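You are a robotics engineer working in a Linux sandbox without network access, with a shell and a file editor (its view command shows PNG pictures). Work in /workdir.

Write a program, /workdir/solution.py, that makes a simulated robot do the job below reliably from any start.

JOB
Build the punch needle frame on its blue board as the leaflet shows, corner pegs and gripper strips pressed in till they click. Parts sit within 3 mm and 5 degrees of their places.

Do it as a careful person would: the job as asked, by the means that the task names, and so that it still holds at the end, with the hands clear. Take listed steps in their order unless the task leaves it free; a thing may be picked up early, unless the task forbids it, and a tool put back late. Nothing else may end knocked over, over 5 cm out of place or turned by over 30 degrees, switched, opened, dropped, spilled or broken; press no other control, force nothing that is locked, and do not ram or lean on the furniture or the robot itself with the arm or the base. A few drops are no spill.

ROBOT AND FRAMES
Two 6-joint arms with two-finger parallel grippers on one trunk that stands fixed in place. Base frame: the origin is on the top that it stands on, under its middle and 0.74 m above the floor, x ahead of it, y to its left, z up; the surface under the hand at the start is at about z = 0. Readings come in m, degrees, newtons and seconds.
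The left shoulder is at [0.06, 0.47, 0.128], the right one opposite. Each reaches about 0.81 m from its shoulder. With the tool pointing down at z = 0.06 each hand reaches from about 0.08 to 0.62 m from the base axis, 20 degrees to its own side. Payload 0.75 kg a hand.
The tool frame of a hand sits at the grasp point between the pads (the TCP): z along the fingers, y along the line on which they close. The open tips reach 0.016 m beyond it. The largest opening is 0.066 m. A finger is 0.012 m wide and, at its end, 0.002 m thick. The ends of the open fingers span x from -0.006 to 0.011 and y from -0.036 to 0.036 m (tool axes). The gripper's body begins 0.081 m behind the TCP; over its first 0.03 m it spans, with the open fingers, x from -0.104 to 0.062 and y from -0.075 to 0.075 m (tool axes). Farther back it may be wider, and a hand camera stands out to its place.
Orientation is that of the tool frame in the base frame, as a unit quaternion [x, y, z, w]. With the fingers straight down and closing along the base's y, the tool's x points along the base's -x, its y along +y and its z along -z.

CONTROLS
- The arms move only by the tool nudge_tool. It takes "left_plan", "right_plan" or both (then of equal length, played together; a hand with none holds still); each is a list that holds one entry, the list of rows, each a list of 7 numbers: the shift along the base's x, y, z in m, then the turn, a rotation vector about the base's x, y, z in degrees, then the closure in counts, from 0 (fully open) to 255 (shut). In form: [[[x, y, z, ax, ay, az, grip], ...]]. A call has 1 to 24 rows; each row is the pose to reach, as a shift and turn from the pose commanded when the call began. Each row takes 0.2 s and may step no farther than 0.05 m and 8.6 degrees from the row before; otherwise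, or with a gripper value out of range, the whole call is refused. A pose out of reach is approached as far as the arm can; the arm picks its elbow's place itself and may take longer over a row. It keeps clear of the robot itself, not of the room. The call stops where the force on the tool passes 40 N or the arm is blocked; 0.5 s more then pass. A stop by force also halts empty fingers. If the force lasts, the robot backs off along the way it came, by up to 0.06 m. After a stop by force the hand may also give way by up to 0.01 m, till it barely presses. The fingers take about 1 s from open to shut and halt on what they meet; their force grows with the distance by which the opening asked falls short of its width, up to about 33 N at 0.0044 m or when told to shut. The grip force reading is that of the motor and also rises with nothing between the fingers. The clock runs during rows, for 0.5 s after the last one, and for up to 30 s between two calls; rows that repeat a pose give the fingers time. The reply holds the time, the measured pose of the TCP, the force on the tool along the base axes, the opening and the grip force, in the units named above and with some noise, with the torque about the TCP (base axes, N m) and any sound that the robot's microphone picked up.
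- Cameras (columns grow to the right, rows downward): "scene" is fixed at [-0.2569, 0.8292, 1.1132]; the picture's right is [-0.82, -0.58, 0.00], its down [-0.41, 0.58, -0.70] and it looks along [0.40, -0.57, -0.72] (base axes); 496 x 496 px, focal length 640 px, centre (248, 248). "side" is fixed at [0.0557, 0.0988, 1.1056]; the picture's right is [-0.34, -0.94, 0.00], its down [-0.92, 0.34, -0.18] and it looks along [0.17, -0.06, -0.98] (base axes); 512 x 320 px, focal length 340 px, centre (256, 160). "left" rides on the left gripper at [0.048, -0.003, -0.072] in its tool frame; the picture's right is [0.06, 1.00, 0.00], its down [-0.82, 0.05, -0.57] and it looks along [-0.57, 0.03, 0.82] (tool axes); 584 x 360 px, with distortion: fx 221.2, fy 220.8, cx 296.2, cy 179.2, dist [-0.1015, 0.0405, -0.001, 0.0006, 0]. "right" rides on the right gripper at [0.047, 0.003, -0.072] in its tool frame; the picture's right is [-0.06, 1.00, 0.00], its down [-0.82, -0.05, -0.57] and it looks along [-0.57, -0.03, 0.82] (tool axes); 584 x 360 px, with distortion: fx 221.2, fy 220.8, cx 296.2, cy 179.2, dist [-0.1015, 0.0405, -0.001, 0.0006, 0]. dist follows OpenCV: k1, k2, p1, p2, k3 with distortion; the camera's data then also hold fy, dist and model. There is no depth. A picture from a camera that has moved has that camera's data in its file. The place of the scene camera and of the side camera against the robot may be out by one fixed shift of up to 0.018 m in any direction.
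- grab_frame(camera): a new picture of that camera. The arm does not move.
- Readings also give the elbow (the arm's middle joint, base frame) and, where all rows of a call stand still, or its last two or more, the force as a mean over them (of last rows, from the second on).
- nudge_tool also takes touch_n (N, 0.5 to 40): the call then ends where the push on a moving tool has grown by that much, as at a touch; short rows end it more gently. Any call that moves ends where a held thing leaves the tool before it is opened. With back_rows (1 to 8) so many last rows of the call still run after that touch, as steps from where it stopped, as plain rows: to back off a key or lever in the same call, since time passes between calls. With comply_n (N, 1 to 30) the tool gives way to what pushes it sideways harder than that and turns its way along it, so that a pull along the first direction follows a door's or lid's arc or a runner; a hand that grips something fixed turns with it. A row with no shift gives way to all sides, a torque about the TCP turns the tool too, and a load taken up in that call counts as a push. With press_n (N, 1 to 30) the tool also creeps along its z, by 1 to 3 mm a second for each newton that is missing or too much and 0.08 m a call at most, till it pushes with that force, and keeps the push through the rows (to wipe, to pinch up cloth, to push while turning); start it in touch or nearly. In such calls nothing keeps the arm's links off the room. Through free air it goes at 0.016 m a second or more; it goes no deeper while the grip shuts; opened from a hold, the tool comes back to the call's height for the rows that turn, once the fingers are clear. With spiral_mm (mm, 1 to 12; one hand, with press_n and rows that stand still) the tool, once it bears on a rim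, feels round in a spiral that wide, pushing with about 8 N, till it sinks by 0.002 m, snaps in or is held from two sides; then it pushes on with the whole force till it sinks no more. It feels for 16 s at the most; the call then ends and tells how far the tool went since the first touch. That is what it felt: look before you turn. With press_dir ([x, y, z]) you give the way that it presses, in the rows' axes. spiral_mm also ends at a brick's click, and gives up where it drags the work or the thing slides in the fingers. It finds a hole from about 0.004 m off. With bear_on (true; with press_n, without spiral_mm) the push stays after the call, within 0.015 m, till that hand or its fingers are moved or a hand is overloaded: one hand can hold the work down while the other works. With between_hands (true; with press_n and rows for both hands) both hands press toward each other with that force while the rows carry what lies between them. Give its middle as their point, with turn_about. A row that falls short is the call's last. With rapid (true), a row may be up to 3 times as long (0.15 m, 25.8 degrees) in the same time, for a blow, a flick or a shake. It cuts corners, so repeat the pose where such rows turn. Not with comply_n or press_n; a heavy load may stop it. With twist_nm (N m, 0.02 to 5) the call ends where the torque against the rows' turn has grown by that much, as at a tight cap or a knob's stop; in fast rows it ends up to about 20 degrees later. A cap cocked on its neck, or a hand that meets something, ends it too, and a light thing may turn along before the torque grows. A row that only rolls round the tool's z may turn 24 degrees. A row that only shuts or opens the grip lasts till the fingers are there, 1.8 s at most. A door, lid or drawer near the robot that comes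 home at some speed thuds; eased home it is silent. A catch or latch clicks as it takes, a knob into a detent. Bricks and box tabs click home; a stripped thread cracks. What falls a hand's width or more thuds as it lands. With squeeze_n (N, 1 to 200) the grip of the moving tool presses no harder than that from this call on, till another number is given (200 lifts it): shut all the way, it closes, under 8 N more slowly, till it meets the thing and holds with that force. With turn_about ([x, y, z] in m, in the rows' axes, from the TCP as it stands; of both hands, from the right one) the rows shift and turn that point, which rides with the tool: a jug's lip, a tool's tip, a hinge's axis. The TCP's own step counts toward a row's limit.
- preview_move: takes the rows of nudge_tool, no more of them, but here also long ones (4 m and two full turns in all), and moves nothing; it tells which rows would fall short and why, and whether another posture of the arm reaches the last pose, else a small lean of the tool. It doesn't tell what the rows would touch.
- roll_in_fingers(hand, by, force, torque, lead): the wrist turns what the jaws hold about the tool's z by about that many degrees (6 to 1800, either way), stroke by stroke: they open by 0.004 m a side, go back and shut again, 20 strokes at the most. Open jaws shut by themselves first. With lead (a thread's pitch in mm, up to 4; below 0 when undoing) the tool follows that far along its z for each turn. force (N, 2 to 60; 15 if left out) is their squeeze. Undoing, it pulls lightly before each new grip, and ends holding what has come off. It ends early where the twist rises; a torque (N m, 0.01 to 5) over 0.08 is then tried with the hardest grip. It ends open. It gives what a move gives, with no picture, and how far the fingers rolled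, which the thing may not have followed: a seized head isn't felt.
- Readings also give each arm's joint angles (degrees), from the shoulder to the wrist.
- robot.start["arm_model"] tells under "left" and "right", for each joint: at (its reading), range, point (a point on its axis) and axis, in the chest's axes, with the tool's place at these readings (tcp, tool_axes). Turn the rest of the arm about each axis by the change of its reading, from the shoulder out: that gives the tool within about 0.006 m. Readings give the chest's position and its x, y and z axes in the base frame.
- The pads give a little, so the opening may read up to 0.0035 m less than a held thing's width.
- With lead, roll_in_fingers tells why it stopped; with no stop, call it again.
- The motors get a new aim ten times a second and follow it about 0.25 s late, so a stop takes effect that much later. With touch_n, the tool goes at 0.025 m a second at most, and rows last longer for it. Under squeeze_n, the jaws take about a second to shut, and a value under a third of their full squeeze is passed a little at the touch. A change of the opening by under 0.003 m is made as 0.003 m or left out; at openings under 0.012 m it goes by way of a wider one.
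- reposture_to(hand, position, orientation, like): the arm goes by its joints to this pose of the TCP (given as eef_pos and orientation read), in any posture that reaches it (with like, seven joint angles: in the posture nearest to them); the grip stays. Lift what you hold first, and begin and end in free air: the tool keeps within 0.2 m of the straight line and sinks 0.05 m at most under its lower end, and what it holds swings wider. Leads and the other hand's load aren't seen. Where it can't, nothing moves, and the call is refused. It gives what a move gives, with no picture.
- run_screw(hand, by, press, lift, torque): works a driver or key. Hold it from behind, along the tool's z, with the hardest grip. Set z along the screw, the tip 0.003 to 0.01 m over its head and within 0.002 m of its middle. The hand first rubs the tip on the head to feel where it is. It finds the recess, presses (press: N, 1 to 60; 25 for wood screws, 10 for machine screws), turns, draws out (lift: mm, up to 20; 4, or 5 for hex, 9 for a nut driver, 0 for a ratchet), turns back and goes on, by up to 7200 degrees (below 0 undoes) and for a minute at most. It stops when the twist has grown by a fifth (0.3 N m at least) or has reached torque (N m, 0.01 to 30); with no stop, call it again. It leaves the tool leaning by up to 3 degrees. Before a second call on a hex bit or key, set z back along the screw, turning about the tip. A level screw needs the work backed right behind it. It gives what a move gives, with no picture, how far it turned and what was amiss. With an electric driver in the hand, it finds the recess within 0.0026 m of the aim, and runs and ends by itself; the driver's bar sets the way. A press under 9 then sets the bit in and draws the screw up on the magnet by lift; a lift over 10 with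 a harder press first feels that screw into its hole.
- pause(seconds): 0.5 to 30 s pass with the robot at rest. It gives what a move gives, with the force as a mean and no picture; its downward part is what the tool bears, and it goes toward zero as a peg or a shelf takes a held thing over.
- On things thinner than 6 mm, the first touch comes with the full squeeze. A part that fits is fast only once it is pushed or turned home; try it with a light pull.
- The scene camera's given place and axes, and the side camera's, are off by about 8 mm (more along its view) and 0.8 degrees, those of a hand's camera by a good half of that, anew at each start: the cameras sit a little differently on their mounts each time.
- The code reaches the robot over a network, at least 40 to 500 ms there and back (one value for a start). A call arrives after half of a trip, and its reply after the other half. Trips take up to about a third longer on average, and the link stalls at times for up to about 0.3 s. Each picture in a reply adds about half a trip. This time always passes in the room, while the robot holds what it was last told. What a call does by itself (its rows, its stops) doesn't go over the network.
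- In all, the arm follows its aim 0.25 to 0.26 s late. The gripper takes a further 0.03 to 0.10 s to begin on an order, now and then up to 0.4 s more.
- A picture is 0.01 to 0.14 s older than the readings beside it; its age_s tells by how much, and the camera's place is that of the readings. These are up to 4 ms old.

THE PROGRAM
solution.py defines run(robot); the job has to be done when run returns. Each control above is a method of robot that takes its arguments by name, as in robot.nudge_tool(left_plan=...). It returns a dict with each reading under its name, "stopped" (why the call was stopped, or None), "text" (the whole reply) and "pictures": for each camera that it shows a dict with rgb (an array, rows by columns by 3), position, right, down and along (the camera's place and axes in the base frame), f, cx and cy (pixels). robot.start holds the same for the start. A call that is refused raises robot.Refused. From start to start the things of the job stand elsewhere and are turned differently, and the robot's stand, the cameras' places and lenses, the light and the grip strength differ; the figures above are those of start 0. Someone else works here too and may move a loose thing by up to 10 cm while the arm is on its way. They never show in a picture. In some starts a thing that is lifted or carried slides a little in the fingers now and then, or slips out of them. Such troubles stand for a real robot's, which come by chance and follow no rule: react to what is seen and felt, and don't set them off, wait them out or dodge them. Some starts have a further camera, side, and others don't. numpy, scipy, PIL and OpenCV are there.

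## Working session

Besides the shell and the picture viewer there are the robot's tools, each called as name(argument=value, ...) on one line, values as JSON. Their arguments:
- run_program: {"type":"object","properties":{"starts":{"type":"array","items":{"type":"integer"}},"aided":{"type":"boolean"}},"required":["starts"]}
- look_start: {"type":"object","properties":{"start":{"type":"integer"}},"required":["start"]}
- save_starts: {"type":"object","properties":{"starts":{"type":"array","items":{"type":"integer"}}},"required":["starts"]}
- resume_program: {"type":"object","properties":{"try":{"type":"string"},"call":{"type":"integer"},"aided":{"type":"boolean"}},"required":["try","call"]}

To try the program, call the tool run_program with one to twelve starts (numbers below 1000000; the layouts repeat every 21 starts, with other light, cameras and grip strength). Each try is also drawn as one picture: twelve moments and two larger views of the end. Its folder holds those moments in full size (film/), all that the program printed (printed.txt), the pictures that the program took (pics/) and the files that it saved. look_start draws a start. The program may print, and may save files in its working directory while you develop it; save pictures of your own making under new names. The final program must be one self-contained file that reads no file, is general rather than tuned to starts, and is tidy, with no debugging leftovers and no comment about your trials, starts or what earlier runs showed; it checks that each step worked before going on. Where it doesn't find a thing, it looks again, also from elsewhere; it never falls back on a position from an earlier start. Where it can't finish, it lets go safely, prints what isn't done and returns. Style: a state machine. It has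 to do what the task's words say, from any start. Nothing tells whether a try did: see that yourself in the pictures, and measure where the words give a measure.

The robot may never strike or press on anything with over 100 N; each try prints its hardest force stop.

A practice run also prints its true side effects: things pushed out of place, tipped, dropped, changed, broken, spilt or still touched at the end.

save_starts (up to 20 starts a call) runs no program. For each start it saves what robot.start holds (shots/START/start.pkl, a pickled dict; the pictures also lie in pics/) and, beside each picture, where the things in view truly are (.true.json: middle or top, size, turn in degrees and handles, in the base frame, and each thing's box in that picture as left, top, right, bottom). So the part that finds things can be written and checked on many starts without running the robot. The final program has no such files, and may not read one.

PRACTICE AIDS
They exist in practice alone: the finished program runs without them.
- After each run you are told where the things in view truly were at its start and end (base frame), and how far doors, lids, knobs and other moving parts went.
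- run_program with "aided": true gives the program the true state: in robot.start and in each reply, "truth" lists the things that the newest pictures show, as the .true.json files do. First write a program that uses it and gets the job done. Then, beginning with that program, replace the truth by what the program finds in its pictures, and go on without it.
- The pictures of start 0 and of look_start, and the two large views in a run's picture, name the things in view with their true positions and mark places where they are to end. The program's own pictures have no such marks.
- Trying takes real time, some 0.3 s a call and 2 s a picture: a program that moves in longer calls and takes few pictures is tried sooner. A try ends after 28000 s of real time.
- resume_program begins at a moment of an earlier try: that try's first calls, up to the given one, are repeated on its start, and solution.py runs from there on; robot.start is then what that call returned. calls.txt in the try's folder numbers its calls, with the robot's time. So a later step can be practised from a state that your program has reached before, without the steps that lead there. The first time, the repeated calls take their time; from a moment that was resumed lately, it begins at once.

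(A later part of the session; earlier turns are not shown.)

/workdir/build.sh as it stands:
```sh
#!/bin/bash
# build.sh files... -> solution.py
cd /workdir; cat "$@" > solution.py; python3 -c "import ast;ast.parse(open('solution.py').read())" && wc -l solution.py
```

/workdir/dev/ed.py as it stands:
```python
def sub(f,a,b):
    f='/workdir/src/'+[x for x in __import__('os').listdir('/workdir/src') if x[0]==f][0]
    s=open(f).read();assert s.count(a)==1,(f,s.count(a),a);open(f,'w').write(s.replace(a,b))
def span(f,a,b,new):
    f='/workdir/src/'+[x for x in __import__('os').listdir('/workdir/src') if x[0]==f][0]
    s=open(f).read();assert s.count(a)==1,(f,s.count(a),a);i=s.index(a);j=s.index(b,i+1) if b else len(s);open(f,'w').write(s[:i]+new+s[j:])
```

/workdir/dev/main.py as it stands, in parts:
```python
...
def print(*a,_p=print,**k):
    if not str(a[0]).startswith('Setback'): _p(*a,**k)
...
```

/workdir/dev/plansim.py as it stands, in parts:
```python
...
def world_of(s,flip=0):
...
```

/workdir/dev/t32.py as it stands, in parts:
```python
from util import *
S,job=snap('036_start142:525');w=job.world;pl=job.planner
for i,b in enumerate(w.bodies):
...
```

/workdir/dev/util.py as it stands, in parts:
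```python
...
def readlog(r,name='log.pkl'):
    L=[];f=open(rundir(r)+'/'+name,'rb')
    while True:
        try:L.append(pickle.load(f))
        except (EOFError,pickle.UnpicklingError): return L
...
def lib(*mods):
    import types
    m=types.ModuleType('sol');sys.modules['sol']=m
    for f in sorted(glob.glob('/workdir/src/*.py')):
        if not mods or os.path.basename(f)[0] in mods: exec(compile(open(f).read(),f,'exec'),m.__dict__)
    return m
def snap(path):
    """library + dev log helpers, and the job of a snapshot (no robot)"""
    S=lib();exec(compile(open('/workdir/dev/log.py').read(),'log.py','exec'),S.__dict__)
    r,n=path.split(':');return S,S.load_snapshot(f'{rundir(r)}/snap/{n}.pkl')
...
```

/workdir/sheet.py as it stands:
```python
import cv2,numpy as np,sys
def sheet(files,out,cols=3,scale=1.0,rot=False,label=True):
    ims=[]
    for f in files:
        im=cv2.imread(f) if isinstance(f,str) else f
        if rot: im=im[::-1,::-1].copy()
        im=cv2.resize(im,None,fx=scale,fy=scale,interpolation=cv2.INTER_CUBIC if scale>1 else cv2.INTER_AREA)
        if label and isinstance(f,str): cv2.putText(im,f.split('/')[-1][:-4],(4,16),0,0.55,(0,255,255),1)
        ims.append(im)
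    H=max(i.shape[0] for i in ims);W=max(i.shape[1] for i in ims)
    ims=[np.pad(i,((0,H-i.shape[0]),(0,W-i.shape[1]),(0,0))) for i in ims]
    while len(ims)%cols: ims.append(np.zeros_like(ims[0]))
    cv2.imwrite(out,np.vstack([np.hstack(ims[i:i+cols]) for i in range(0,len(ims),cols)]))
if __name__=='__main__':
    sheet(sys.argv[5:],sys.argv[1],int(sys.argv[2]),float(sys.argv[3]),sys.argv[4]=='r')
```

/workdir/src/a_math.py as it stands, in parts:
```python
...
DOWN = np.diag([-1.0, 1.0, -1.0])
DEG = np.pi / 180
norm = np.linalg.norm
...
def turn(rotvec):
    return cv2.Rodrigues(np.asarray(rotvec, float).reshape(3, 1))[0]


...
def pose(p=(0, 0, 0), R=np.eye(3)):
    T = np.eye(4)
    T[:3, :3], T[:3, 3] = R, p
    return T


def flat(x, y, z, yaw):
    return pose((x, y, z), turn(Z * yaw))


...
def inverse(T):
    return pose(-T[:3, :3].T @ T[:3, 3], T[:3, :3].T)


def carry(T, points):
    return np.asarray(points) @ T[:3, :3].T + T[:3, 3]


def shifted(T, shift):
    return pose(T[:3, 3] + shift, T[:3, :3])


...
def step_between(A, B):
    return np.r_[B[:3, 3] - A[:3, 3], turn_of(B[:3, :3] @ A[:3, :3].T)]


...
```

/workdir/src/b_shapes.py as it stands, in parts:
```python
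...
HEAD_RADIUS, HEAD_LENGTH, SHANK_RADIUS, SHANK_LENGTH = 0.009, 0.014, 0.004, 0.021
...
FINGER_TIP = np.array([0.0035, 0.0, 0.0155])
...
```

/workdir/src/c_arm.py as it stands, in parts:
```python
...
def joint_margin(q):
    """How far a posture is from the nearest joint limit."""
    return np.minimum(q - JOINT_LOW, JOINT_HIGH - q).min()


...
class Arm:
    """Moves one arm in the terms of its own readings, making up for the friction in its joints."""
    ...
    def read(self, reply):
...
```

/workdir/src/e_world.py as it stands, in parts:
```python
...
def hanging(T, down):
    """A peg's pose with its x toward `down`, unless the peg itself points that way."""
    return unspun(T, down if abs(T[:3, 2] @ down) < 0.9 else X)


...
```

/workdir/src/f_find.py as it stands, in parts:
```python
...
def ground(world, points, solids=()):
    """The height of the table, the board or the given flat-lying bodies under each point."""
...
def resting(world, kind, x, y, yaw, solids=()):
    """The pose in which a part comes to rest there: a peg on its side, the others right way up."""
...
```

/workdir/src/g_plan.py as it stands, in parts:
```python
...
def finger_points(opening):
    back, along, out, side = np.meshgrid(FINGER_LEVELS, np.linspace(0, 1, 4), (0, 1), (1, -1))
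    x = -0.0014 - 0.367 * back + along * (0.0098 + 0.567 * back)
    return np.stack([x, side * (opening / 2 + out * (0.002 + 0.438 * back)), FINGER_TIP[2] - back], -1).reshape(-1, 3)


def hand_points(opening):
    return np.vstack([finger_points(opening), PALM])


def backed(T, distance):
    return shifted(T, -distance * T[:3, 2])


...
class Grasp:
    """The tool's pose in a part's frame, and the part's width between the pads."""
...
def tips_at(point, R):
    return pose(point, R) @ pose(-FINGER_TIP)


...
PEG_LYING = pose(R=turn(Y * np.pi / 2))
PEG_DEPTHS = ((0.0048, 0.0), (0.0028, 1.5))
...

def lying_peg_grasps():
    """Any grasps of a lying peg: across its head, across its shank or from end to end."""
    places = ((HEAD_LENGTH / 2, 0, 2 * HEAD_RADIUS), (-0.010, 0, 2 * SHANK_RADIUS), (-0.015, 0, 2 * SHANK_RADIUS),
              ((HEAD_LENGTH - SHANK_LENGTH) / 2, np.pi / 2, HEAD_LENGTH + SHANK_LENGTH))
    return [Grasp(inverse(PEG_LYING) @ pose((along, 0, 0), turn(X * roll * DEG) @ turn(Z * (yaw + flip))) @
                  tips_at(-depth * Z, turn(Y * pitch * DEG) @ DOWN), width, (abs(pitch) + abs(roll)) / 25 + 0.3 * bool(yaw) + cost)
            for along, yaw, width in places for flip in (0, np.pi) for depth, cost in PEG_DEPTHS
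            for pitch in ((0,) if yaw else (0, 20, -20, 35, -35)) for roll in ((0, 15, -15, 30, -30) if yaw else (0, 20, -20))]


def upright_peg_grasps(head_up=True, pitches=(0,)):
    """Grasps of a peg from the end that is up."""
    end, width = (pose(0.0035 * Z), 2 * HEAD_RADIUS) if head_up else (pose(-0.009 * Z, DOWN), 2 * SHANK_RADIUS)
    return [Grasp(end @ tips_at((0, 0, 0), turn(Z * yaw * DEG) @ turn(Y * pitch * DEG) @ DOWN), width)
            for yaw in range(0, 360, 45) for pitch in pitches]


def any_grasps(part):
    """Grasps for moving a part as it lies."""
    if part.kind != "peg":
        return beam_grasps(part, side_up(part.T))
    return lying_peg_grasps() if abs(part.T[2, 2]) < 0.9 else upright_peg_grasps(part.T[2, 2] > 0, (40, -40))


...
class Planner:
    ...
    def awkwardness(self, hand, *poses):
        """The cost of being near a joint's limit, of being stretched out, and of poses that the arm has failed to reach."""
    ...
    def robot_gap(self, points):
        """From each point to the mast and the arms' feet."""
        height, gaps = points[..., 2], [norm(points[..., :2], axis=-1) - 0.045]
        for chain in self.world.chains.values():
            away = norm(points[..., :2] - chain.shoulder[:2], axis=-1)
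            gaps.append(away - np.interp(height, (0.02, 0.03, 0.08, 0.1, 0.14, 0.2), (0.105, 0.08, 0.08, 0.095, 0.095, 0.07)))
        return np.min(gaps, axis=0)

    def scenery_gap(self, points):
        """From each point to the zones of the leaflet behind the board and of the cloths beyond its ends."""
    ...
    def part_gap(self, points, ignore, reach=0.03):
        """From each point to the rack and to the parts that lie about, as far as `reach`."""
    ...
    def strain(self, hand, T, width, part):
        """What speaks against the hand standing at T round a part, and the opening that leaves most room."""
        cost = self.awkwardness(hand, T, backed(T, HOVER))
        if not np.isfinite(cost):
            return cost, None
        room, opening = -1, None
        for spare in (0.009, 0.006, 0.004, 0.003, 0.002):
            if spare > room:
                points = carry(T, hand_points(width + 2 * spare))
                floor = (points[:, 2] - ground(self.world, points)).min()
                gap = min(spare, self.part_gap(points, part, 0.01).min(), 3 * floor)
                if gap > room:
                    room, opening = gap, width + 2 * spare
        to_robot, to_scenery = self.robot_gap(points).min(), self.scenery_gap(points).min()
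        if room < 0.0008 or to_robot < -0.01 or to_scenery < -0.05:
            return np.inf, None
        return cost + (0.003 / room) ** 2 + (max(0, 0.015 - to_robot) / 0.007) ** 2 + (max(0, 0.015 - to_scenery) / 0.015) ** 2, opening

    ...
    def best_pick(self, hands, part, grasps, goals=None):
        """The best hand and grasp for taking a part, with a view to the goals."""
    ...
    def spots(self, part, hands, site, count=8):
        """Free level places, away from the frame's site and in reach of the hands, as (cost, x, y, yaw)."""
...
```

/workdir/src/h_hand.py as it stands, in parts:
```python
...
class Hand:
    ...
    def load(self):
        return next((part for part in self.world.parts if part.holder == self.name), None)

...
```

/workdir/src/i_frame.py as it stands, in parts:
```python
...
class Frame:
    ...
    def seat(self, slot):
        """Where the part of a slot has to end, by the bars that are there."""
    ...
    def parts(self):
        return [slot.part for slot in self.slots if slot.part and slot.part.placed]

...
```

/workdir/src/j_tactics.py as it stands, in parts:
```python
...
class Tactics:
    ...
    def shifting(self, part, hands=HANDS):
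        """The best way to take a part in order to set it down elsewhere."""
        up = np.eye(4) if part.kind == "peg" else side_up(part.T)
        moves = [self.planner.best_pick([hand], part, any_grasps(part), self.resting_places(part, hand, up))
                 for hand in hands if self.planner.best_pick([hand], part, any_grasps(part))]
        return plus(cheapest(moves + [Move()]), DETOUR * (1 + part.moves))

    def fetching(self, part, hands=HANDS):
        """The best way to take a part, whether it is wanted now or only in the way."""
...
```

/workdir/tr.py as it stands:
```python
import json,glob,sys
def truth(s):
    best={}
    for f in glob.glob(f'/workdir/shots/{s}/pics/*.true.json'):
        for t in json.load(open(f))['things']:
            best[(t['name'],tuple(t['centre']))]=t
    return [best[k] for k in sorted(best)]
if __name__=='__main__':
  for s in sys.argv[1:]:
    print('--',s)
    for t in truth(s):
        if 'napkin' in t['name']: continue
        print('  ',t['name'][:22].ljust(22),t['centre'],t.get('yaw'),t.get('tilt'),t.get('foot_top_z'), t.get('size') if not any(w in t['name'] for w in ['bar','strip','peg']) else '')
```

```bash
cd /workdir/dev && cat plansim.py; python3 - <<'EOF'
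from util import *
S=lib('a','b')
P=[]
for L in range(21):
    t=truth(L);b=[x for x in t if 'board' in x['name']][0];B=S.flat(*b['centre'][:2],0,(b['yaw']+90)*S.DEG)
    print(L,np.array(b['centre'][:2]),[(*(S.carry(S.inverse(B),np.array(x['centre']))[:2]*1e3).round().astype(int).tolist(),x.get('tilt',0)) for x in t if 'corner peg' in x['name']])
EOF
```

```text
from util import *
import time
S=lib();globals().update({k:v for k,v in S.__dict__.items() if k[0]!='_'})
KIND={'long frame bar':'long bar','short frame bar':'short bar','long gripper strip':'long strip','short gripper strip':'short strip','corner peg':'peg'}
class R: pass
def world_of(s,flip=0):
    r=R();r.start=pickle.load(open(f'/workdir/shots/{s}/start.pkl','rb'));S.Palette=lambda:None
    job=Job(r);W=job.world;T=truth(s)
    b=[t for t in T if 'board' in t['name']][0];W.put(W.board,flat(*b['centre'][:2],0,0),six(0,0))
    for t in T:
        if t['name'] not in KIND: continue
        k=KIND[t['name']];p=next(p for p in W.parts if p.kind==k and p.T is None);x,y,z=t['centre'];yaw=np.radians(t['yaw'])
        if k=='peg':
            if t['tilt']<20: P=pose((x,y,z+.0035))
            else:
                yaw+=flip*np.pi*(t['tilt']==90);P=flat(x,y,z,yaw)@pose(R=turn(Y*t['tilt']*DEG))@pose(Z*.0035)
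        else:
            P=resting(W,k,x,y,yaw)
            if t['tilt']>60: P=shifted(P,Z*.001)@pose(R=turn(X*np.pi/2*(1-2*flip)))
        W.put(p,P,six(0,0));p.pins_known=True
    job.frame.choose_site();return job
def sim(s,flip=0,verbose=False):
    job=world_of(s,flip);W=job.world;out=[];job.frame.site;worst=0;t0=time.time();n=0
    while n<120:
        n+=1
        try: st=job.choose()
        except Setback as e: out.append('!!'+str(e));break
        if not isinstance(st,partial): break
        name=st.func.__name__;*slot,part,m=st.args;i=W.bodies.index(part)
        if name=='pick':
            part.holder=m.hand;part.T=inverse(m.grasp.tool);part.width=m.grasp.width;part.last=1
            if part.kind=='peg':part.T=hanging(part.T,Z)
            out.append(f'{i}{m.hand[0].upper()}{m.cost:.1f}')
        elif name=='hand_over':
            part.holder=m.hand;part.T=inverse(m.grasp.tool);part.width=m.grasp.width;out[-1]+=f'>H{m.cost:.1f}'
            if part.kind=='peg':part.T=hanging(part.T,Z)
        else:
            part.holder=None;part.T=m.goal
            if name=='fit': slot[0].part=part;part.placed=True;slot[0].clicked='bar' not in part.kind;out[-1]+=f'>F{m.cost:.1f}'
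            else:
                part.moves+=1;out[-1]+=f'>S({m.goal[0,3]:.2f},{m.goal[1,3]:.2f})'
                if part.kind=='peg':part.T=hanging(part.T,-Z)
        if part.holder: W.last_q[part.holder]=W.chains[part.holder].inverse(m.goal@m.grasp.tool if name=='hand_over' else LAST[i]@m.grasp.tool)
        for j,b in enumerate(W.bodies):
            if not b.holder: LAST[j]=b.T
    print(s,'y0 %.2f'%job.frame.site[1,3],'undone',len(job.frame.undone()),'%ds'%(time.time()-t0),' '.join(out),flush=True)
LAST={}
if __name__=='__main__':
    for a in sys.argv[1:]:
        s=int(a);j=world_of(s%21,s//21);LAST.update({k:b.T for k,b in enumerate(j.world.bodies)});sim(s%21,s//21)
0 [0.317 0.055] [(-161, -242, 90), (-42, -385, 0), (-15, -348, 90), (30, -349, 90)]
1 [0.317 0.105] [(-152, -286, 98), (-136, -241, 90), (99, -413, 90), (133, -355, 90)]
2 [0.317 0.105] [(-180, -326, 90), (-118, -359, 90), (-7, -416, 90), (64, -418, 90)]
3 [0.317 0.005] [(-136, -348, 90), (-69, -350, 90), (53, -345, 90), (96, -338, 90)]
4 [0.317 0.155] [(-173, -213, 90), (-93, -353, 90), (16, -334, 90), (93, -445, 90)]
5 [0.317 0.055] [(-163, -383, 90), (-104, -262, 90), (15, -337, 90), (63, -290, 90)]
6 [0.317 0.105] [(-193, -307, 90), (-173, -431, 90), (-4, -329, 90), (106, -280, 90)]
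7 [0.317 0.105] [(-125, -351, 90), (-82, -418, 90), (75, -351, 90), (118, -434, 100)]
8 [0.317 0.105] [(-194, -260, 90), (-185, -424, 90), (112, -370, 90), (135, -455, 90)]
9 [0.317 0.105] [(-171, -395, 90), (-102, -330, 90), (0, -330, 90), (118, -362, 90)]
10 [0.317 0.005] [(-179, -271, 90), (-80, -257, 90), (38, -343, 90), (135, -336, 90)]
11 [0.317 0.105] [(-123, -452, 90), (-36, -430, 90), (-16, -347, 90), (159, -277, 90)]
12 [0.317 0.105] [(-117, -457, 90), (-59, -300, 90), (37, -433, 101), (122, -310, 90)]
13 [0.317 0.005] [(-172, -248, 90), (-136, -254, 90), (30, -434, 100), (90, -432, 90)]
14 [0.317 0.105] [(-188, -419, 90), (-183, -227, 90), (-20, -423, 90), (83, -419, 90)]
15 [0.317 0.105] [(-196, -325, 90), (-59, -457, 90), (20, -338, 90), (72, -330, 90)]
16 [ 0.317 -0.095] [(-164, -245, 90), (-110, -410, 90), (-26, -433, 101), (122, -280, 90)]
17 [0.317 0.105] [(-167, -387, 90), (-166, -418, 90), (114, -340, 90), (120, -289, 90)]
18 [0.317 0.105] [(-137, -406, 90), (-136, -254, 90), (12, -328, 90), (122, -360, 90)]
19 [0.317 0.005] [(-163, -369, 77), (-44, -435, 90), (67, -225, 90), (130, -419, 90)]
20 [0.317 0.005] [(-178, -302, 90), (-170, -255, 90), (74, -455, 90), (136, -293, 90)]
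```

```bash
cd /workdir && cat > dev/x_preview.py <<'EOF'

def run(robot):
    import pickle
    arm=Arm(robot,'right');sh=arm.chain.shoulder;rng=np.random.default_rng(1);out=[]
    while len(out)<500:
        az,r,yaw,pitch,roll=rng.uniform(-25,80),rng.uniform(.11,.21),rng.uniform(-180,180),rng.choice([0,0,20,-20,35,-35]),rng.choice([0,0,20,-20])
        d=turn(Z*az*DEG)@X
        T=pose((*(sh+d*r)[:2],rng.choice([.005,.013])),turn(Z*(az+yaw)*DEG)@turn(X*roll*DEG)@turn(Y*pitch*DEG)@DOWN)@pose(-FINGER_TIP)
        Gs=(shifted(T,0.05*Z+d*(0.24-r)),shifted(T,-.045*T[:3,2]),T)
        if min(joint_margin(arm.chain.inverse(G)) for G in Gs)<0.03: continue
        rows=[]
        for G in Gs:
            s=step_between(arm.T,G);rows.append([*map(float,s[:3]),*map(float,s[3:]/DEG),120])
        try: t=robot.preview_move(right_plan=[rows])['text']
        except Exception as e: t=repr(e)
        out.append((az,r,yaw,pitch,roll,T,t))
    pickle.dump((sh,out),open('prev.pkl','wb'))
EOF
./build.sh src/a*.py src/b*.py src/c*.py dev/x_preview.py
```

```text
467 solution.py
```

run_program(starts=[142], aided=true)

```text
start 142: the program ran to its end; ended at 65 s after 500 calls; force stops 0; side effects: none; picture: runs/038_start142/film.png
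truly, at the start (base frame, m): long frame bar middle [0.128, 0.179, 0.017], turned 127.0 degrees; short frame bar middle [0.307, 0.185, 0.02], turned -90.0 degrees; short frame bar middle [0.393, 0.228, 0.02], turned 76.0 degrees; long gripper strip middle [0.231, -0.359, 0.015], turned -84.0 degrees; long gripper strip middle [0.275, -0.34, 0.015], turned -90.0 degrees; short gripper strip middle [0.255, -0.186, 0.015], turned -140.0 degrees; short gripper strip middle [0.436, -0.542, 0.007], turned -2.0 degrees; corner peg middle [0.207, -0.505, 0.017], turned 152.0 degrees; corner peg middle [0.153, -0.34, 0.009], turned -126.0 degrees; corner peg middle [0.291, -0.528, 0.012], turned -84.0 degrees; corner peg middle [0.439, -0.375, 0.017], turned -138.0 degrees; long frame bar middle [0.375, -0.06, 0.02], turned -88.0 degrees; yellow t-shirt middle [0.286, 0.48, 0.032], its own corners (two of the hem, then the upper outer ends) [[0.29, 0.401, 0.001], [0.282, 0.473, 0.001], [0.384, 0.529, 0.001], [0.209, 0.425, 0.001]], the middle of its top edge [0.308, 0.564, 0.005], 20% lying open; cream napkin middle [0.327, -0.642, 0.022], its own corners [[0.408, -0.572, 0.001], [0.369, -0.693, 0.001], [0.342, -0.757, 0.001], [0.296, -0.587, 0.046]], 24% lying open; frame kit board middle [0.317, -0.095, 0.016], turned -90.0 degrees; frame leaflet middle [0.6, -0.138, 0.133], turned -92.0 degrees
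truly, at the end (base frame, m): long frame bar middle [0.128, 0.179, 0.017], turned 127.0 degrees; short frame bar middle [0.307, 0.185, 0.02], turned -90.0 degrees; short frame bar middle [0.393, 0.228, 0.02], turned 76.0 degrees; long gripper strip middle [0.231, -0.359, 0.015], turned -84.0 degrees; long gripper strip middle [0.275, -0.34, 0.015], turned -90.0 degrees; short gripper strip middle [0.255, -0.186, 0.015], turned -140.0 degrees; short gripper strip middle [0.436, -0.542, 0.007], turned -2.0 degrees; corner peg middle [0.207, -0.505, 0.017], turned 152.0 degrees; corner peg middle [0.153, -0.34, 0.009], turned -126.0 degrees; corner peg middle [0.291, -0.528, 0.012], turned -84.0 degrees; corner peg middle [0.439, -0.375, 0.017], turned -138.0 degrees; long frame bar middle [0.375, -0.06, 0.02], turned -88.0 degrees; yellow t-shirt middle [0.286, 0.48, 0.032], its own corners (two of the hem, then the upper outer ends) [[0.29, 0.401, 0.001], [0.282, 0.473, 0.001], [0.384, 0.529, 0.001], [0.209, 0.425, 0.001]], the middle of its top edge [0.308, 0.564, 0.005], 20% lying open; cream napkin middle [0.327, -0.642, 0.022], its own corners [[0.408, -0.572, 0.001], [0.369, -0.693, 0.001], [0.342, -0.757, 0.001], [0.296, -0.587, 0.046]], 24% lying open; frame kit board middle [0.317, -0.095, 0.016], turned -90.0 degrees; frame leaflet middle [0.6, -0.138, 0.133], turned -92.0 degrees
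```

```bash
cd /workdir && ./build.sh src/*.py && cd dev && cat > t33.py <<'EOF'
from util import *
import re,collections
S,job=snap('036_start142:525');pl=job.planner
sh,out=pickle.load(open('../runs/038_start142/prev.pkl','rb'))
print(collections.Counter(re.sub(r'[\d.]+','',t)[:100] for *_,t in out).most_common(8))
rows=[]
for az,r,yaw,pitch,roll,T,t in out:
    if 'every row' in t or "robot's body" in t:
        rows.append((pl.robot_gap(S.carry(T,S.hand_points(.035))).min()*1e3,'every row' in t,az,r,yaw,pitch,roll))
rows=np.array(rows)
for lo in range(-40,50,5):
    m=(rows[:,0]>=lo)&(rows[:,0]<lo+5)
    print(lo,m.sum(),rows[m,1].mean().round(2) if m.any() else '')
print(rows[(rows[:,0]>8)&(rows[:,1]==0)].round(2)[:30])
EOF
python3 t33.py
```

```text
2461 solution.py
[('every row is in reach', 220), ("right hand would fall short: row ,  (row : the arm would meet the robot's body; short by  m and  deg", 134), ("right hand would fall short: row  (row : the arm would meet the robot's body; short by  m and  degre", 108), ('right hand would fall short: row , ,  (row : joint  at its end ( is at the shoulder); short by  m an', 38)]
-40 15 0.0
-35 18 0.0
-30 18 0.06
-25 20 0.0
-20 20 0.05
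-15 27 0.11
-10 35 0.29
-5 29 0.17
0 32 0.34
5 22 0.68
10 19 0.74
15 26 0.77
20 15 1.0
25 16 1.0
30 14 1.0
35 16 1.0
40 13 1.0
45 15 1.0
[[  14.52    0.     53.56    0.15 -104.66   20.    -20.  ]
 [  15.1     0.    -24.57    0.18 -120.49   35.    -20.  ]
 [  17.63    0.     -9.57    0.19 -100.44   35.      0.  ]
 [   8.39    0.     57.91    0.13  116.34  -35.     20.  ]
 [  13.42    0.    -24.49    0.15  -81.31    0.    -20.  ]
 [  12.73    0.      6.27    0.15   80.61  -20.     20.  ]
 [  19.37    0.    -12.05    0.13  -32.99   20.    -20.  ]
 [  16.5     0.     39.92    0.16 -114.35   35.    -20.  ]
 [  10.15    0.     28.3     0.15   56.93   20.      0.  ]
 [  18.1     0.      9.19    0.14  -73.71   35.    -20.  ]
 [   8.09    0.     13.25    0.14   87.41  -35.     20.  ]
 [  14.91    0.     33.2     0.15  116.43  -35.      0.  ]
 [  17.49    0.     17.92    0.14   55.28   35.     20.  ]]
```

```bash
cd /workdir/dev && cat > t33.py <<'EOF'
from util import *
import itertools
from scipy.optimize import differential_evolution
S=lib()
sh,out=pickle.load(open('../runs/038_start142/prev.pkl','rb'))
D=[(T,'every row' in t) for az,r,yaw,pitch,roll,T,t in out if 'every row' in t or "robot's body" in t]
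Ts=np.array([d[0] for d in D]);y=np.array([d[1] for d in D])
def pts(P): return np.einsum('nij,kj->nki',Ts[:,:3,:3],P)+Ts[:,None,:3,3]
fing=pts(S.finger_points(.035))
def gap(P,prof):
    Q=np.concatenate([pts(P),fing],1);away=np.linalg.norm(Q[...,:2]-sh[:2],axis=-1)
    return (away-np.interp(Q[...,2],(0.02,0.03,0.08,0.1,0.14,0.2),prof)).min(1)
def loss(g): return np.log1p(np.exp(-np.where(y,1,-1)*g/.003)).mean()
def rep(name,g): print(name,'loss %.3f acc %.3f'%(loss(g),((g>0)==y).mean()),'worst blocked %.0f worst ok %.0f'%(g[~y].max()*1e3,g[y].min()*1e3))
rep('now',gap(S.PALM,(0.105,0.08,0.08,0.095,0.095,0.07)))
def palm(p):
    return np.array([*itertools.product((p[0],p[1]),(-p[2],p[2]),(-.081,-.111)),*itertools.product((p[3],-.05,.062),(-p[4],p[4]),(-.081,-.111,-.16)),*itertools.product((.035,p[5]),(-p[6],p[6]),(-.066,))])
r=differential_evolution(lambda p:loss(gap(S.PALM,p)),[(.04,.14)]*6,seed=0,maxiter=40,tol=1e-3);print(r.x);rep('prof',gap(S.PALM,r.x))
r=differential_evolution(lambda p:loss(gap(palm(p[6:]),p[:6])),[(.04,.14)]*6+[(-.1,0),(0,.07),(.06,.11),(-.11,-.03),(.01,.075),(.04,.09),(.01,.05)],seed=0,maxiter=50,tol=1e-3,popsize=8);print(r.x);rep('both',gap(palm(r.x[6:]),r.x[:6]))
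EOF
export OMP_NUM_THREADS=1; timeout 500 python3 t33.py
```

```text
now loss 0.375 acc 0.872 worst blocked 19 worst ok -28
[0.053 0.134 0.103 0.04  0.057 0.049]
prof loss 0.197 acc 0.937 worst blocked 11 worst ok -16
[ 0.079  0.129  0.078  0.089  0.052  0.094 -0.03   0.027  0.093 -0.067  0.054  0.062  0.032]
both loss 0.107 acc 0.952 worst blocked 6 worst ok -11
```

```bash
cd /workdir/dev && sed -i '/^r=diff/d' t33.py && cat >> t33.py <<'EOF'
for p in ((0.105,0.12,0.1,0.085,0.085,0.07),(0.105,0.13,0.1,0.075,0.075,0.07),(0.11,0.11,0.11,0.07,0.07,0.07),(0.12,0.12,0.11,0.07,0.07,0.06),(0.12,0.12,0.1,0.08,0.08,0.06),(0.125,0.125,0.1,0.06,0.06,0.06)): rep(str(p),gap(S.PALM,p))
r=differential_evolution(lambda p:loss(gap(S.PALM,(p[0],p[0],p[1],p[2],p[2],p[2]))),[(.04,.14)]*3,seed=0,maxiter=40,tol=1e-3);print(r.x,r.fun)
# square foot
def gap2(p):
    Q=np.concatenate([pts(S.PALM),fing],1);d=Q[...,:2]-sh[:2]
    box=np.maximum.reduce([d[...,0]-p[0],abs(d[...,1])-p[1],Q[...,2]-p[2]])
    cyl=np.maximum(np.linalg.norm(d,axis=-1)-p[3],Q[...,2]-p[4]);col=np.linalg.norm(d,axis=-1)-p[5]
    return np.minimum.reduce([box,cyl,col]).min(1)
r=differential_evolution(lambda p:loss(gap2(p)),[(.04,.14),(.04,.14),(0,.15),(.04,.14),(.02,.2),(.02,.1)],seed=0,maxiter=60,tol=1e-3);print(r.x);rep('box',gap2(r.x))
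EOF
timeout 500 python3 t33.py
```

```text
now loss 0.375 acc 0.872 worst blocked 19 worst ok -28
(0.105, 0.12, 0.1, 0.085, 0.085, 0.07) loss 0.297 acc 0.879 worst blocked 17 worst ok -19
(0.105, 0.13, 0.1, 0.075, 0.075, 0.07) loss 0.230 acc 0.909 worst blocked 15 worst ok -12
(0.11, 0.11, 0.11, 0.07, 0.07, 0.07) loss 0.392 acc 0.855 worst blocked 18 worst ok -18
(0.12, 0.12, 0.11, 0.07, 0.07, 0.06) loss 0.297 acc 0.885 worst blocked 14 worst ok -18
(0.12, 0.12, 0.1, 0.08, 0.08, 0.06) loss 0.345 acc 0.872 worst blocked 17 worst ok -14
(0.125, 0.125, 0.1, 0.06, 0.06, 0.06) loss 0.319 acc 0.885 worst blocked 18 worst ok -16
[0.122 0.119 0.04 ] 0.22646080260302107
[0.096 0.091 0.078 0.124 0.068 0.061]
box loss 0.124 acc 0.952 worst blocked 4 worst ok -15
```

```bash
cd /workdir/dev && cat >> t33.py <<'EOF'
Q=np.concatenate([pts(S.PALM),fing],1);away=np.linalg.norm(Q[...,:2]-sh[:2],axis=-1)
for h,p in (((.065,.08),(.122,.065)),((.07,.085),(.122,.07)),((.06,.085),(.124,.065)),((.065,.085),(.122,.06))): rep(str((h,p)),(away-np.interp(Q[...,2],h,p)).min(1))
EOF
sed -i '/^r=diff/d' t33.py; python3 t33.py | tail -4
cat > t34.py <<'EOF'
from plansim import *
import plansim
rng=np.random.default_rng(int(sys.argv[1]));N=int(sys.argv[2]);bad=0;n=0;shift=0
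for L in (16,19,13,3,5,2):
    job=world_of(L);W=job.world;F=job.frame
    pegs=[p for p in W.parts if p.kind=='peg'];peg=pegs[0]
    for slot,part in zip(F.longs+F.shorts,W.parts[:4]): part.T=F.seat(slot);part.placed=True;slot.part=part
    for p in W.parts[4:]: p.T=None
    k=0
    while k<N:
        u,v,yaw=rng.uniform(-.2,.16),rng.uniform(-.46,-.3),rng.uniform(0,6.28)
        x,y,_=carry(W.board.T,np.array([u,v,0]));T=hanging(resting(W,'peg',x,y,yaw),-Z);peg.T=None
        core=carry(T,np.outer(np.linspace(-.019,.012,8),Z));rad=np.where(np.linspace(-.019,.012,8)>-.002,.009,.004)
        if (job.planner.part_gap(core,None)<rad-.0002).any() or np.hypot(x-.06,y+.47)<.138: continue
        k+=1;n+=1;peg.T=T;t=time.time();m=job.tactics.fetching(peg);shift+=m.cost>=5
        if m.cost>12: bad+=not m;print(L,'u %.0f v %.0f yaw %.0f r %.3f cost %.1f'%(u*1e3,v*1e3,yaw/DEG,np.hypot(x-.06,y+.47),m.cost),'%.1fs'%(time.time()-t),flush=True)
print('bad',bad,'shift',shift,'of',n)
EOF
python3 - <<'EOF'
from ed import *
sub('g','np.interp(height, (0.02, 0.03, 0.08, 0.1, 0.14, 0.2), (0.105, 0.08, 0.08, 0.095, 0.095, 0.07))','np.interp(height, (0.065, 0.08), (0.122, 0.065))')
sub('g','to_robot < -0.01 or','to_robot < -0.005 or')
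sub('g','(max(0, 0.015 - to_robot) / 0.007) ** 2','(max(0, 0.01 - to_robot) / 0.006) ** 2')
sub('g','''"""From each point to the mast and the arms' feet."""''','''"""From each point to the mast and to the room that the arms keep round their feet."""''')
EOF
export OMP_NUM_THREADS=1; (timeout 550 python3 t34.py 1 25 > /tmp/a.txt & timeout 550 python3 t34.py 2 25 > /tmp/b.txt; wait); cat /tmp/a.txt /tmp/b.txt
```

```text
((0.065, 0.08), (0.122, 0.065)) loss 0.187 acc 0.922 worst blocked 20 worst ok -17
((0.07, 0.085), (0.122, 0.07)) loss 0.141 acc 0.944 worst blocked 8 worst ok -17
((0.06, 0.085), (0.124, 0.065)) loss 0.174 acc 0.935 worst blocked 15 worst ok -15
((0.065, 0.085), (0.122, 0.06)) loss 0.176 acc 0.924 worst blocked 15 worst ok -17
19 u -132 v -397 yaw 83 r 0.147 cost 16.5 0.4s
13 u 27 v -361 yaw 12 r 0.306 cost inf 0.2s
13 u -142 v -389 yaw 158 r 0.143 cost inf 0.2s
13 u 140 v -330 yaw 352 r 0.423 cost inf 0.2s
3 u -142 v -345 yaw 142 r 0.174 cost inf 0.2s
5 u 153 v -343 yaw 299 r 0.449 cost 14.6 0.6s
bad 4 shift 33 of 150
19 u 146 v -346 yaw 266 r 0.423 cost 14.3 0.6s
19 u -145 v -391 yaw 215 r 0.140 cost 14.1 0.4s
13 u 143 v -336 yaw 47 r 0.424 cost 14.4 0.5s
13 u -108 v -434 yaw 323 r 0.155 cost 24.1 0.5s
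13 u -127 v -424 yaw 290 r 0.140 cost inf 0.2s
bad 1 shift 32 of 150
```

```bash
cd /workdir/dev && python3 - <<'EOF'
from ed import *
sub('g','(0.065, 0.08), (0.122, 0.065)','(0.07, 0.085), (0.122, 0.07)')
EOF
cat > t35.py <<'EOF'
from plansim import *
job=world_of(13);W=job.world;F=job.frame;pl=job.planner
pegs=[p for p in W.parts if p.kind=='peg'];peg=pegs[0]
for slot,part in zip(F.longs+F.shorts,W.parts[:4]): part.T=F.seat(slot);part.placed=True;slot.part=part
for p in W.parts[4:]: p.T=None
print({h:c.shoulder for h,c in W.chains.items()})
for u,v,yaw in ((27,-361,12),(140,-330,352),(-142,-389,158)):
    x,y,_=carry(W.board.T,np.array([u,v,0])/1e3);peg.T=hanging(resting(W,'peg',x,y,yaw*DEG),-Z)
    print(u,v,peg.T[:3,3],'pick',pl.best_pick(['right'],peg,any_grasps(peg)).cost,'spots',np.array(pl.spots(peg,{'right'},F.site))[:3], job.tactics.shifting(peg).cost)
    m=pl.best_pick(['right'],peg,any_grasps(peg))
    if m: print(m.grasp.width,(peg.T@m.grasp.tool)[:3,2])
EOF
python3 t35.py
```

```text
{'left': array([0.06 , 0.47 , 0.128]), 'right': array([ 0.06 , -0.47 ,  0.128])}
27 -361 [ 0.344 -0.356  0.017] pick inf spots [[ 0.368  0.345 -0.315  0.   ]
 [ 0.368  0.345 -0.315  0.262]
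 [ 0.368  0.345 -0.315  0.524]] inf
140 -330 [ 0.457 -0.325  0.009] pick inf spots [[ 0.409  0.375 -0.315  0.   ]
 [ 0.409  0.375 -0.315  0.262]
 [ 0.409  0.375 -0.315  0.524]] inf
-142 -389 [ 0.175 -0.384  0.009] pick inf spots [[ 0.404  0.21  -0.315  0.   ]
 [ 0.404  0.21  -0.315  0.262]
 [ 0.404  0.21  -0.315  0.524]] inf
```

```bash
cd /workdir/dev && python3 - <<'EOF'
from ed import *
span('g','def lying_peg_grasps():','def upright_peg_grasps','''@cache
def lying_peg_grasps():
    """Any grasps of a lying peg: across its head, across its shank or from end to end."""
    across = [(along, 0, 0, 2 * (HEAD_RADIUS if along > 0 else SHANK_RADIUS), cost)
              for along, cost in ((0.007, 0), (0.012, 1), (-0.010, 0), (-0.015, 0), (-0.019, 1))]
    lengthwise = [((HEAD_LENGTH - SHANK_LENGTH) / 2, aside, np.pi / 2, HEAD_LENGTH + SHANK_LENGTH, 0.3 + 500 * abs(aside))
                  for aside in (0, 0.003, -0.003)]
    return [Grasp(inverse(PEG_LYING) @ pose((along, aside, 0), turn(X * roll * DEG) @ turn(Z * (yaw + flip))) @
                  tips_at(-depth * Z, turn(Y * pitch * DEG) @ DOWN), width, (abs(pitch) + abs(roll)) / 25 + cost + shallow)
            for along, aside, yaw, width, cost in across + lengthwise for flip in (0, np.pi) for depth, shallow in PEG_DEPTHS
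            for pitch in ((0,) if yaw else (0, 20, -20, 35, -35)) for roll in (0, 15, -15, 23, -23, 30, -30)]


''')
EOF
head -20 ../src/a_math.py
```

```text
import itertools
from dataclasses import dataclass, field, replace
from functools import partial

import cv2
import numpy as np
from scipy.spatial.transform import Rotation

cv2.setNumThreads(1)

# ------------------------------------------------------------------ poses

X, Y, Z = np.eye(3)
DOWN = np.diag([-1.0, 1.0, -1.0])
DEG = np.pi / 180
norm = np.linalg.norm


def unit(v):
    return v / np.maximum(norm(v, axis=-1, keepdims=True), 1e-12)
```

```bash
cd /workdir/dev && sed -i 's/^@cache$//' ../src/g_plan.py && python3 - <<'EOF'
import re
f='/workdir/src/g_plan.py';s=open(f).read();s=s.replace('\n\n\n\ndef lying','\n\n\ndef lying');open(f,'w').write(s)
EOF
sed -i 's/        if (job.planner.part_gap(core,None)/        if (core[:,2]-rad-ground(W,core)<-.0005).any() or (job.planner.part_gap(core,None)/' t34.py
cat > t32.py <<'EOF'
from util import *
S,job=snap('036_start142:525');w=job.world;pl=job.planner;part=w.bodies[11]
m=job.tactics.fetching(part);print(m.cost,m.opening,m.grasp and (m.grasp.width,m.grasp.cost,(part.T@m.grasp.tool)[:3]))
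rows=[]
for g in S.lying_peg_grasps():
    T=part.T@g.tool
    aw=pl.awkwardness('right',T,S.backed(T,S.HOVER))
    best=(-1,)
    for spare in (0.009,0.006,0.004,0.003,0.002):
        pts=S.carry(T,S.hand_points(g.width+2*spare))
        floor=(pts[:,2]-S.ground(w,pts)).min();pg=pl.part_gap(pts,part,0.01).min()
        best=max(best,(min(spare,pg,3*floor),spare,pg,floor,pl.robot_gap(pts).min(),pl.scenery_gap(pts).min()))
    rows.append((aw,g.width*1e3,g.cost,*np.array(best)*1e3,*T[:3,2],*T[:3,0]))
rows=np.array(rows);ok=rows[np.isfinite(rows[:,0])];ok=ok[ok[:,7]>-5];print(ok[np.argsort(-ok[:,3])][:6].round(2))
EOF
python3 t32.py; export OMP_NUM_THREADS=1; (timeout 550 python3 t34.py 1 40 > /tmp/a.txt & timeout 550 python3 t34.py 2 40 > /tmp/b.txt; wait); cat /tmp/a.txt /tmp/b.txt
```

```text
inf None None
[[  0.85  18.     4.5    0.55   2.     1.39   0.18  36.75  -9.41  -0.44   0.43  -0.79   0.81  -0.2   -0.55]
 [  0.    18.     4.5    0.55   2.     1.65   0.18  36.75 -23.03  -0.44   0.43  -0.79  -0.81   0.2    0.55]
 [  0.    18.     3.9    0.29   2.     0.29   1.28  36.2   -1.23  -0.21   0.36  -0.91  -0.89   0.3    0.33]
 [  0.02  18.     3.7    0.09   2.     1.22   0.03  -3.05   0.67   0.2    0.46  -0.87  -0.91   0.41  -0.  ]
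 [  0.04  18.     3.42  -0.08   2.    -0.08   1.3   18.23   4.72   0.16   0.36  -0.92  -0.91   0.41  -0.  ]
 [  0.59  18.     3.9   -0.21   2.    -0.21   1.28  26.97   2.35  -0.21   0.36  -0.91   0.89  -0.3   -0.33]]
19 u 27 v -361 yaw 12 r 0.306 cost 13.4 1.8s
bad 0 shift 30 of 240
bad 0 shift 31 of 240
```

```bash
cd /workdir/dev && python3 - <<'EOF'
from ed import *
span('g','def lying_peg_grasps():','def upright_peg_grasps','''def lying_peg_grasps():
    """Any grasps of a lying peg: across its head, also askew, across its shank or from end to end."""
    head, shank, middle = 2 * HEAD_RADIUS, 2 * SHANK_RADIUS, (HEAD_LENGTH - SHANK_LENGTH) / 2
    across = [(0.007, 0, 0, head, 0), (-0.010, 0, 0, shank, 0), (-0.015, 0, 0, shank, 0), (-0.019, 0, 0, shank, 1)]
    across += [(0.012, 0, skew, head, 1 + abs(skew) / 10) for skew in (0, 20, -20)]
    lengthwise = [(middle, aside, 90, HEAD_LENGTH + SHANK_LENGTH, 0.3 + 500 * abs(aside)) for aside in (0, 0.003, -0.003)]
    return [Grasp(inverse(PEG_LYING) @ pose((along, aside, 0), turn(X * roll * DEG) @ turn(Z * (yaw + flip) * DEG)) @
                  tips_at(-depth * Z, turn(Y * pitch * DEG) @ DOWN), width, (abs(pitch) + abs(roll)) / 25 + cost + shallow)
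            for along, aside, yaw, width, cost in across + lengthwise for flip in (0, 180) for depth, shallow in PEG_DEPTHS
            for pitch in ((0,) if yaw == 90 else (0, 20, -20, 35, -35)) for roll in (0, 15, -15, 23, -23, 30, -30)]


''')
EOF
python3 t32.py
```

```text
16.223239537729064 0.022 (0.018, 5.42, array([[-0.73,  0.66,  0.16,  0.22],
       [ 0.67,  0.65,  0.36, -0.52],
       [ 0.13,  0.37, -0.92,  0.03]]))
[[  0.    18.     5.9    2.     2.     2.37   1.07  31.1  -12.65  -0.15   0.46  -0.88  -0.72   0.56   0.41]
 [  0.    18.     5.9    2.     2.     2.14   3.35  32.74 -28.26  -0.41   0.4   -0.82  -0.59   0.57   0.57]
 [  0.    18.     4.4    2.     2.     2.14   1.35  32.75 -30.26  -0.41   0.4   -0.82  -0.59   0.57   0.57]
 [  0.04  18.     5.42   1.38   2.     1.38   0.96  13.78   5.1    0.16   0.36  -0.92  -0.73   0.67   0.13]
 [  0.    18.     6.22   1.03   2.     1.03   0.7   19.2    9.83  -0.19   0.37  -0.91   0.98   0.03  -0.19]
 [  0.    18.     6.22   0.96   2.     0.96   0.7   35.9    7.58  -0.19   0.37  -0.91  -0.98  -0.03   0.19]]
```

```bash
cd /workdir/dev && cat > jumps.py <<'EOF'
from util import *
for d in sorted(x for p in sys.argv[1:] for x in glob.glob(f'/workdir/runs/{p}*')):
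    if not os.path.exists(d+'/log.pkl'): continue
    L=readlog(d);known={};tips=[];
    for n,name,kw,r in L:
        if 'left_eef_pos' in r: tips.append((n,r['t'],np.array([r['left_eef_pos'],r['right_eef_pos']])))
        if not r.get('truth'): continue
        groups={}
        for t in r['truth']: groups.setdefault(t['name'],[]).append(np.array(t['centre']))
        for k,cs in groups.items():
            old=known.setdefault(k,[]);cap={'corner peg':4}.get(k,2 if('bar' in k or 'strip' in k) else 1)
            new=[]
            for c in cs:
                ds=[np.linalg.norm(c-o[0]) for o in old]
                if ds and min(ds)<.012: old[int(np.argmin(ds))]=(c,n)
                else: new.append(c)
            for c in new:
                stale=[i for i,o in enumerate(old) if o[1]<n]
                if len(old)<cap or not stale: old.append((c,n));continue
                i=min(stale,key=lambda i:np.linalg.norm(c-old[i][0])+.0*old[i][1]);o,m=old[i];old[i]=(c,n)
                near=min([np.linalg.norm(p-o,axis=1).min() for a,_,p in tips if m<=a<=n] or [1])
                near2=min([np.linalg.norm(p-c,axis=1).min() for a,_,p in tips if m<=a<=n] or [1])
                if min(near,near2)>.055 and c[2]<.03 and o[2]<.03: print(os.path.basename(d),k,'calls',m,n,'t %.0f'%tips[-1][1],o,c,'near %.2f %.2f'%(near,near2))
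EOF
python3 jumps.py 03 02 2>&1 | head -50
```

```text
028_start30 long frame bar calls 181 182 t 276 [0.223 0.136 0.025] [0.212 0.136 0.02 ] near 0.13 0.13
033_start106 long frame bar calls 52 53 t 108 [0.327 0.031 0.02 ] [0.328 0.124 0.02 ] near 0.06 0.11
034_start108 corner peg calls 377 378 t 595 [ 0.248 -0.345  0.017] [ 0.301 -0.333  0.017] near 0.06 0.08
035_start130 corner peg calls 948 949 t 1340 [0.168 0.112 0.015] [0.049 0.065 0.009] near 0.10 0.21
035_start130 corner peg calls 949 950 t 1341 [0.049 0.065 0.009] [0.026 0.057 0.009] near 0.21 0.23
035_start131 long frame bar calls 527 528 t 797 [0.368 0.16  0.02 ] [0.239 0.303 0.021] near 0.10 0.15
035_start131 short frame bar calls 527 528 t 797 [0.288 0.258 0.025] [0.144 0.219 0.024] near 0.10 0.20
035_start131 long frame bar calls 626 627 t 1014 [0.223 0.263 0.02 ] [0.29  0.271 0.02 ] near 0.17 0.13
035_start131 long frame bar calls 627 628 t 1018 [0.29  0.271 0.02 ] [0.302 0.274 0.02 ] near 0.22 0.23
035_start131 short gripper strip calls 774 775 t 1262 [ 0.282 -0.034  0.015] [ 0.287 -0.045  0.015] near 0.09 0.09
035_start131 short frame bar calls 796 797 t 1298 [0.056 0.116 0.028] [0.057 0.114 0.014] near 0.09 0.09
035_start132 punch needle calls 964 1135 t 1766 [ 0.853 -0.179  0.011] [ 0.853 -0.075  0.011] near 0.38 0.38
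035_start132 punch needle calls 1143 1328 t 2275 [ 0.853 -0.075  0.011] [ 0.853 -0.179  0.011] near 0.42 0.41
035_start134 punch needle calls 69 386 t 728 [ 0.853 -0.075  0.011] [ 0.853 -0.179  0.011] near 0.46 0.43
035_start134 punch needle calls 605 821 t 1509 [ 0.853 -0.179  0.011] [ 0.853 -0.075  0.011] near 0.46 0.46
035_start134 punch needle calls 822 1246 t 2294 [ 0.853 -0.075  0.011] [ 0.853 -0.179  0.011] near 0.46 0.45
035_start142 long frame bar calls 51 52 t 105 [0.128 0.179 0.017] [0.076 0.194 0.012] near 0.06 0.08
035_start142 long frame bar calls 646 647 t 1013 [0.176 0.122 0.021] [0.147 0.057 0.017] near 0.19 0.17
035_start142 short frame bar calls 646 647 t 1013 [0.219 0.001 0.027] [ 0.205 -0.057  0.023] near 0.09 0.08
035_start142 short gripper strip calls 658 659 t 1031 [ 0.255 -0.186  0.015] [ 0.255 -0.235  0.015] near 0.18 0.16
035_start142 short frame bar calls 677 678 t 1086 [ 0.413 -0.25   0.027] [ 0.427 -0.208  0.028] near 0.16 0.21
035_start142 short frame bar calls 686 687 t 1100 [ 0.428 -0.208  0.025] [ 0.408 -0.242  0.025] near 0.25 0.21
035_start142 short frame bar calls 687 688 t 1104 [ 0.408 -0.242  0.025] [ 0.414 -0.222  0.026] near 0.21 0.22
035_start142 punch needle calls 882 891 t 1694 [ 0.853 -0.275  0.011] [ 0.853 -0.379  0.011] near 0.42 0.40
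035_start142 punch needle calls 893 905 t 1724 [ 0.853 -0.379  0.011] [ 0.853 -0.275  0.011] near 0.47 0.43
035_start142 punch needle calls 907 941 t 1815 [ 0.853 -0.275  0.011] [ 0.853 -0.379  0.011] near 0.46 0.42
035_start142 punch needle calls 943 1002 t 1988 [ 0.853 -0.379  0.011] [ 0.853 -0.275  0.011] near 0.46 0.43
035_start142 short gripper strip calls 1055 1056 t 2099 [ 0.254 -0.236  0.015] [ 0.23  -0.208  0.015] near 0.18 0.17
035_start142 short gripper strip calls 1079 1080 t 2131 [ 0.222 -0.204  0.015] [ 0.246 -0.191  0.015] near 0.16 0.14
035_start142 corner peg calls 1122 1123 t 2191 [ 0.133 -0.181  0.018] [ 0.156 -0.146  0.02 ] near 0.25 0.21
035_start142 loom cheek calls 1183 1246 t 2493 [ 0.38   0.152 -0.202] [ 0.38   0.1   -0.202] near 0.33 0.36
035_start142 short frame bar calls 1397 1398 t 2745 [ 0.226 -0.117  0.026] [ 0.225 -0.136  0.026] near 0.21 0.23
035_start142 corner peg calls 1397 1398 t 2745 [ 0.158 -0.161  0.019] [ 0.156 -0.178  0.019] near 0.25 0.26
035_start142 punch needle calls 1439 1465 t 2887 [ 0.853 -0.275  0.011] [ 0.853 -0.379  0.011] near 0.43 0.42
035_start142 punch needle calls 1543 1545 t 3050 [ 0.853 -0.379  0.011] [ 0.853 -0.275  0.011] near 0.41 0.39
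036_start129 corner peg calls 544 545 t 832 [ 0.181 -0.343  0.017] [ 0.238 -0.337  0.016] near 0.06 0.09
036_start130 short gripper strip calls 107 108 t 153 [0.279 0.057 0.015] [0.274 0.115 0.015] near 0.06 0.09
036_start130 long frame bar calls 459 460 t 640 [0.376 0.178 0.02 ] [0.399 0.176 0.02 ] near 0.20 0.21
036_start130 long frame bar calls 460 461 t 644 [0.399 0.176 0.02 ] [0.421 0.178 0.02 ] near 0.21 0.23
036_start131 short frame bar calls 487 488 t 792 [0.307 0.335 0.02 ] [0.261 0.386 0.02 ] near 0.06 0.09
036_start131 long frame bar calls 1395 1396 t 2254 [0.219 0.183 0.02 ] [0.223 0.202 0.02 ] near 0.10 0.09
036_start131 short frame bar calls 1395 1396 t 2254 [0.294 0.286 0.02 ] [0.306 0.298 0.02 ] near 0.07 0.08
036_start131 short frame bar calls 1395 1396 t 2254 [0.304 0.086 0.02 ] [0.299 0.098 0.02 ] near 0.17 0.16
036_start131 corner peg calls 1395 1396 t 2254 [0.374 0.289 0.029] [0.386 0.293 0.029] near 0.11 0.12
036_start131 corner peg calls 1395 1396 t 2254 [0.214 0.283 0.029] [0.227 0.302 0.029] near 0.09 0.09
036_start131 corner peg calls 1395 1396 t 2254 [0.224 0.083 0.029] [0.219 0.102 0.029] near 0.18 0.16
036_start131 long frame bar calls 1396 1397 t 2259 [0.223 0.202 0.02 ] [0.23  0.214 0.02 ] near 0.09 0.08
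036_start131 short frame bar calls 1396 1397 t 2259 [0.306 0.298 0.02 ] [0.32  0.303 0.02 ] near 0.08 0.09
036_start131 corner peg calls 1396 1397 t 2259 [0.386 0.293 0.029] [0.4   0.294 0.029] near 0.12 0.14
036_start131 corner peg calls 1396 1397 t 2259 [0.227 0.302 0.029] [0.241 0.313 0.029] near 0.09 0.09
```

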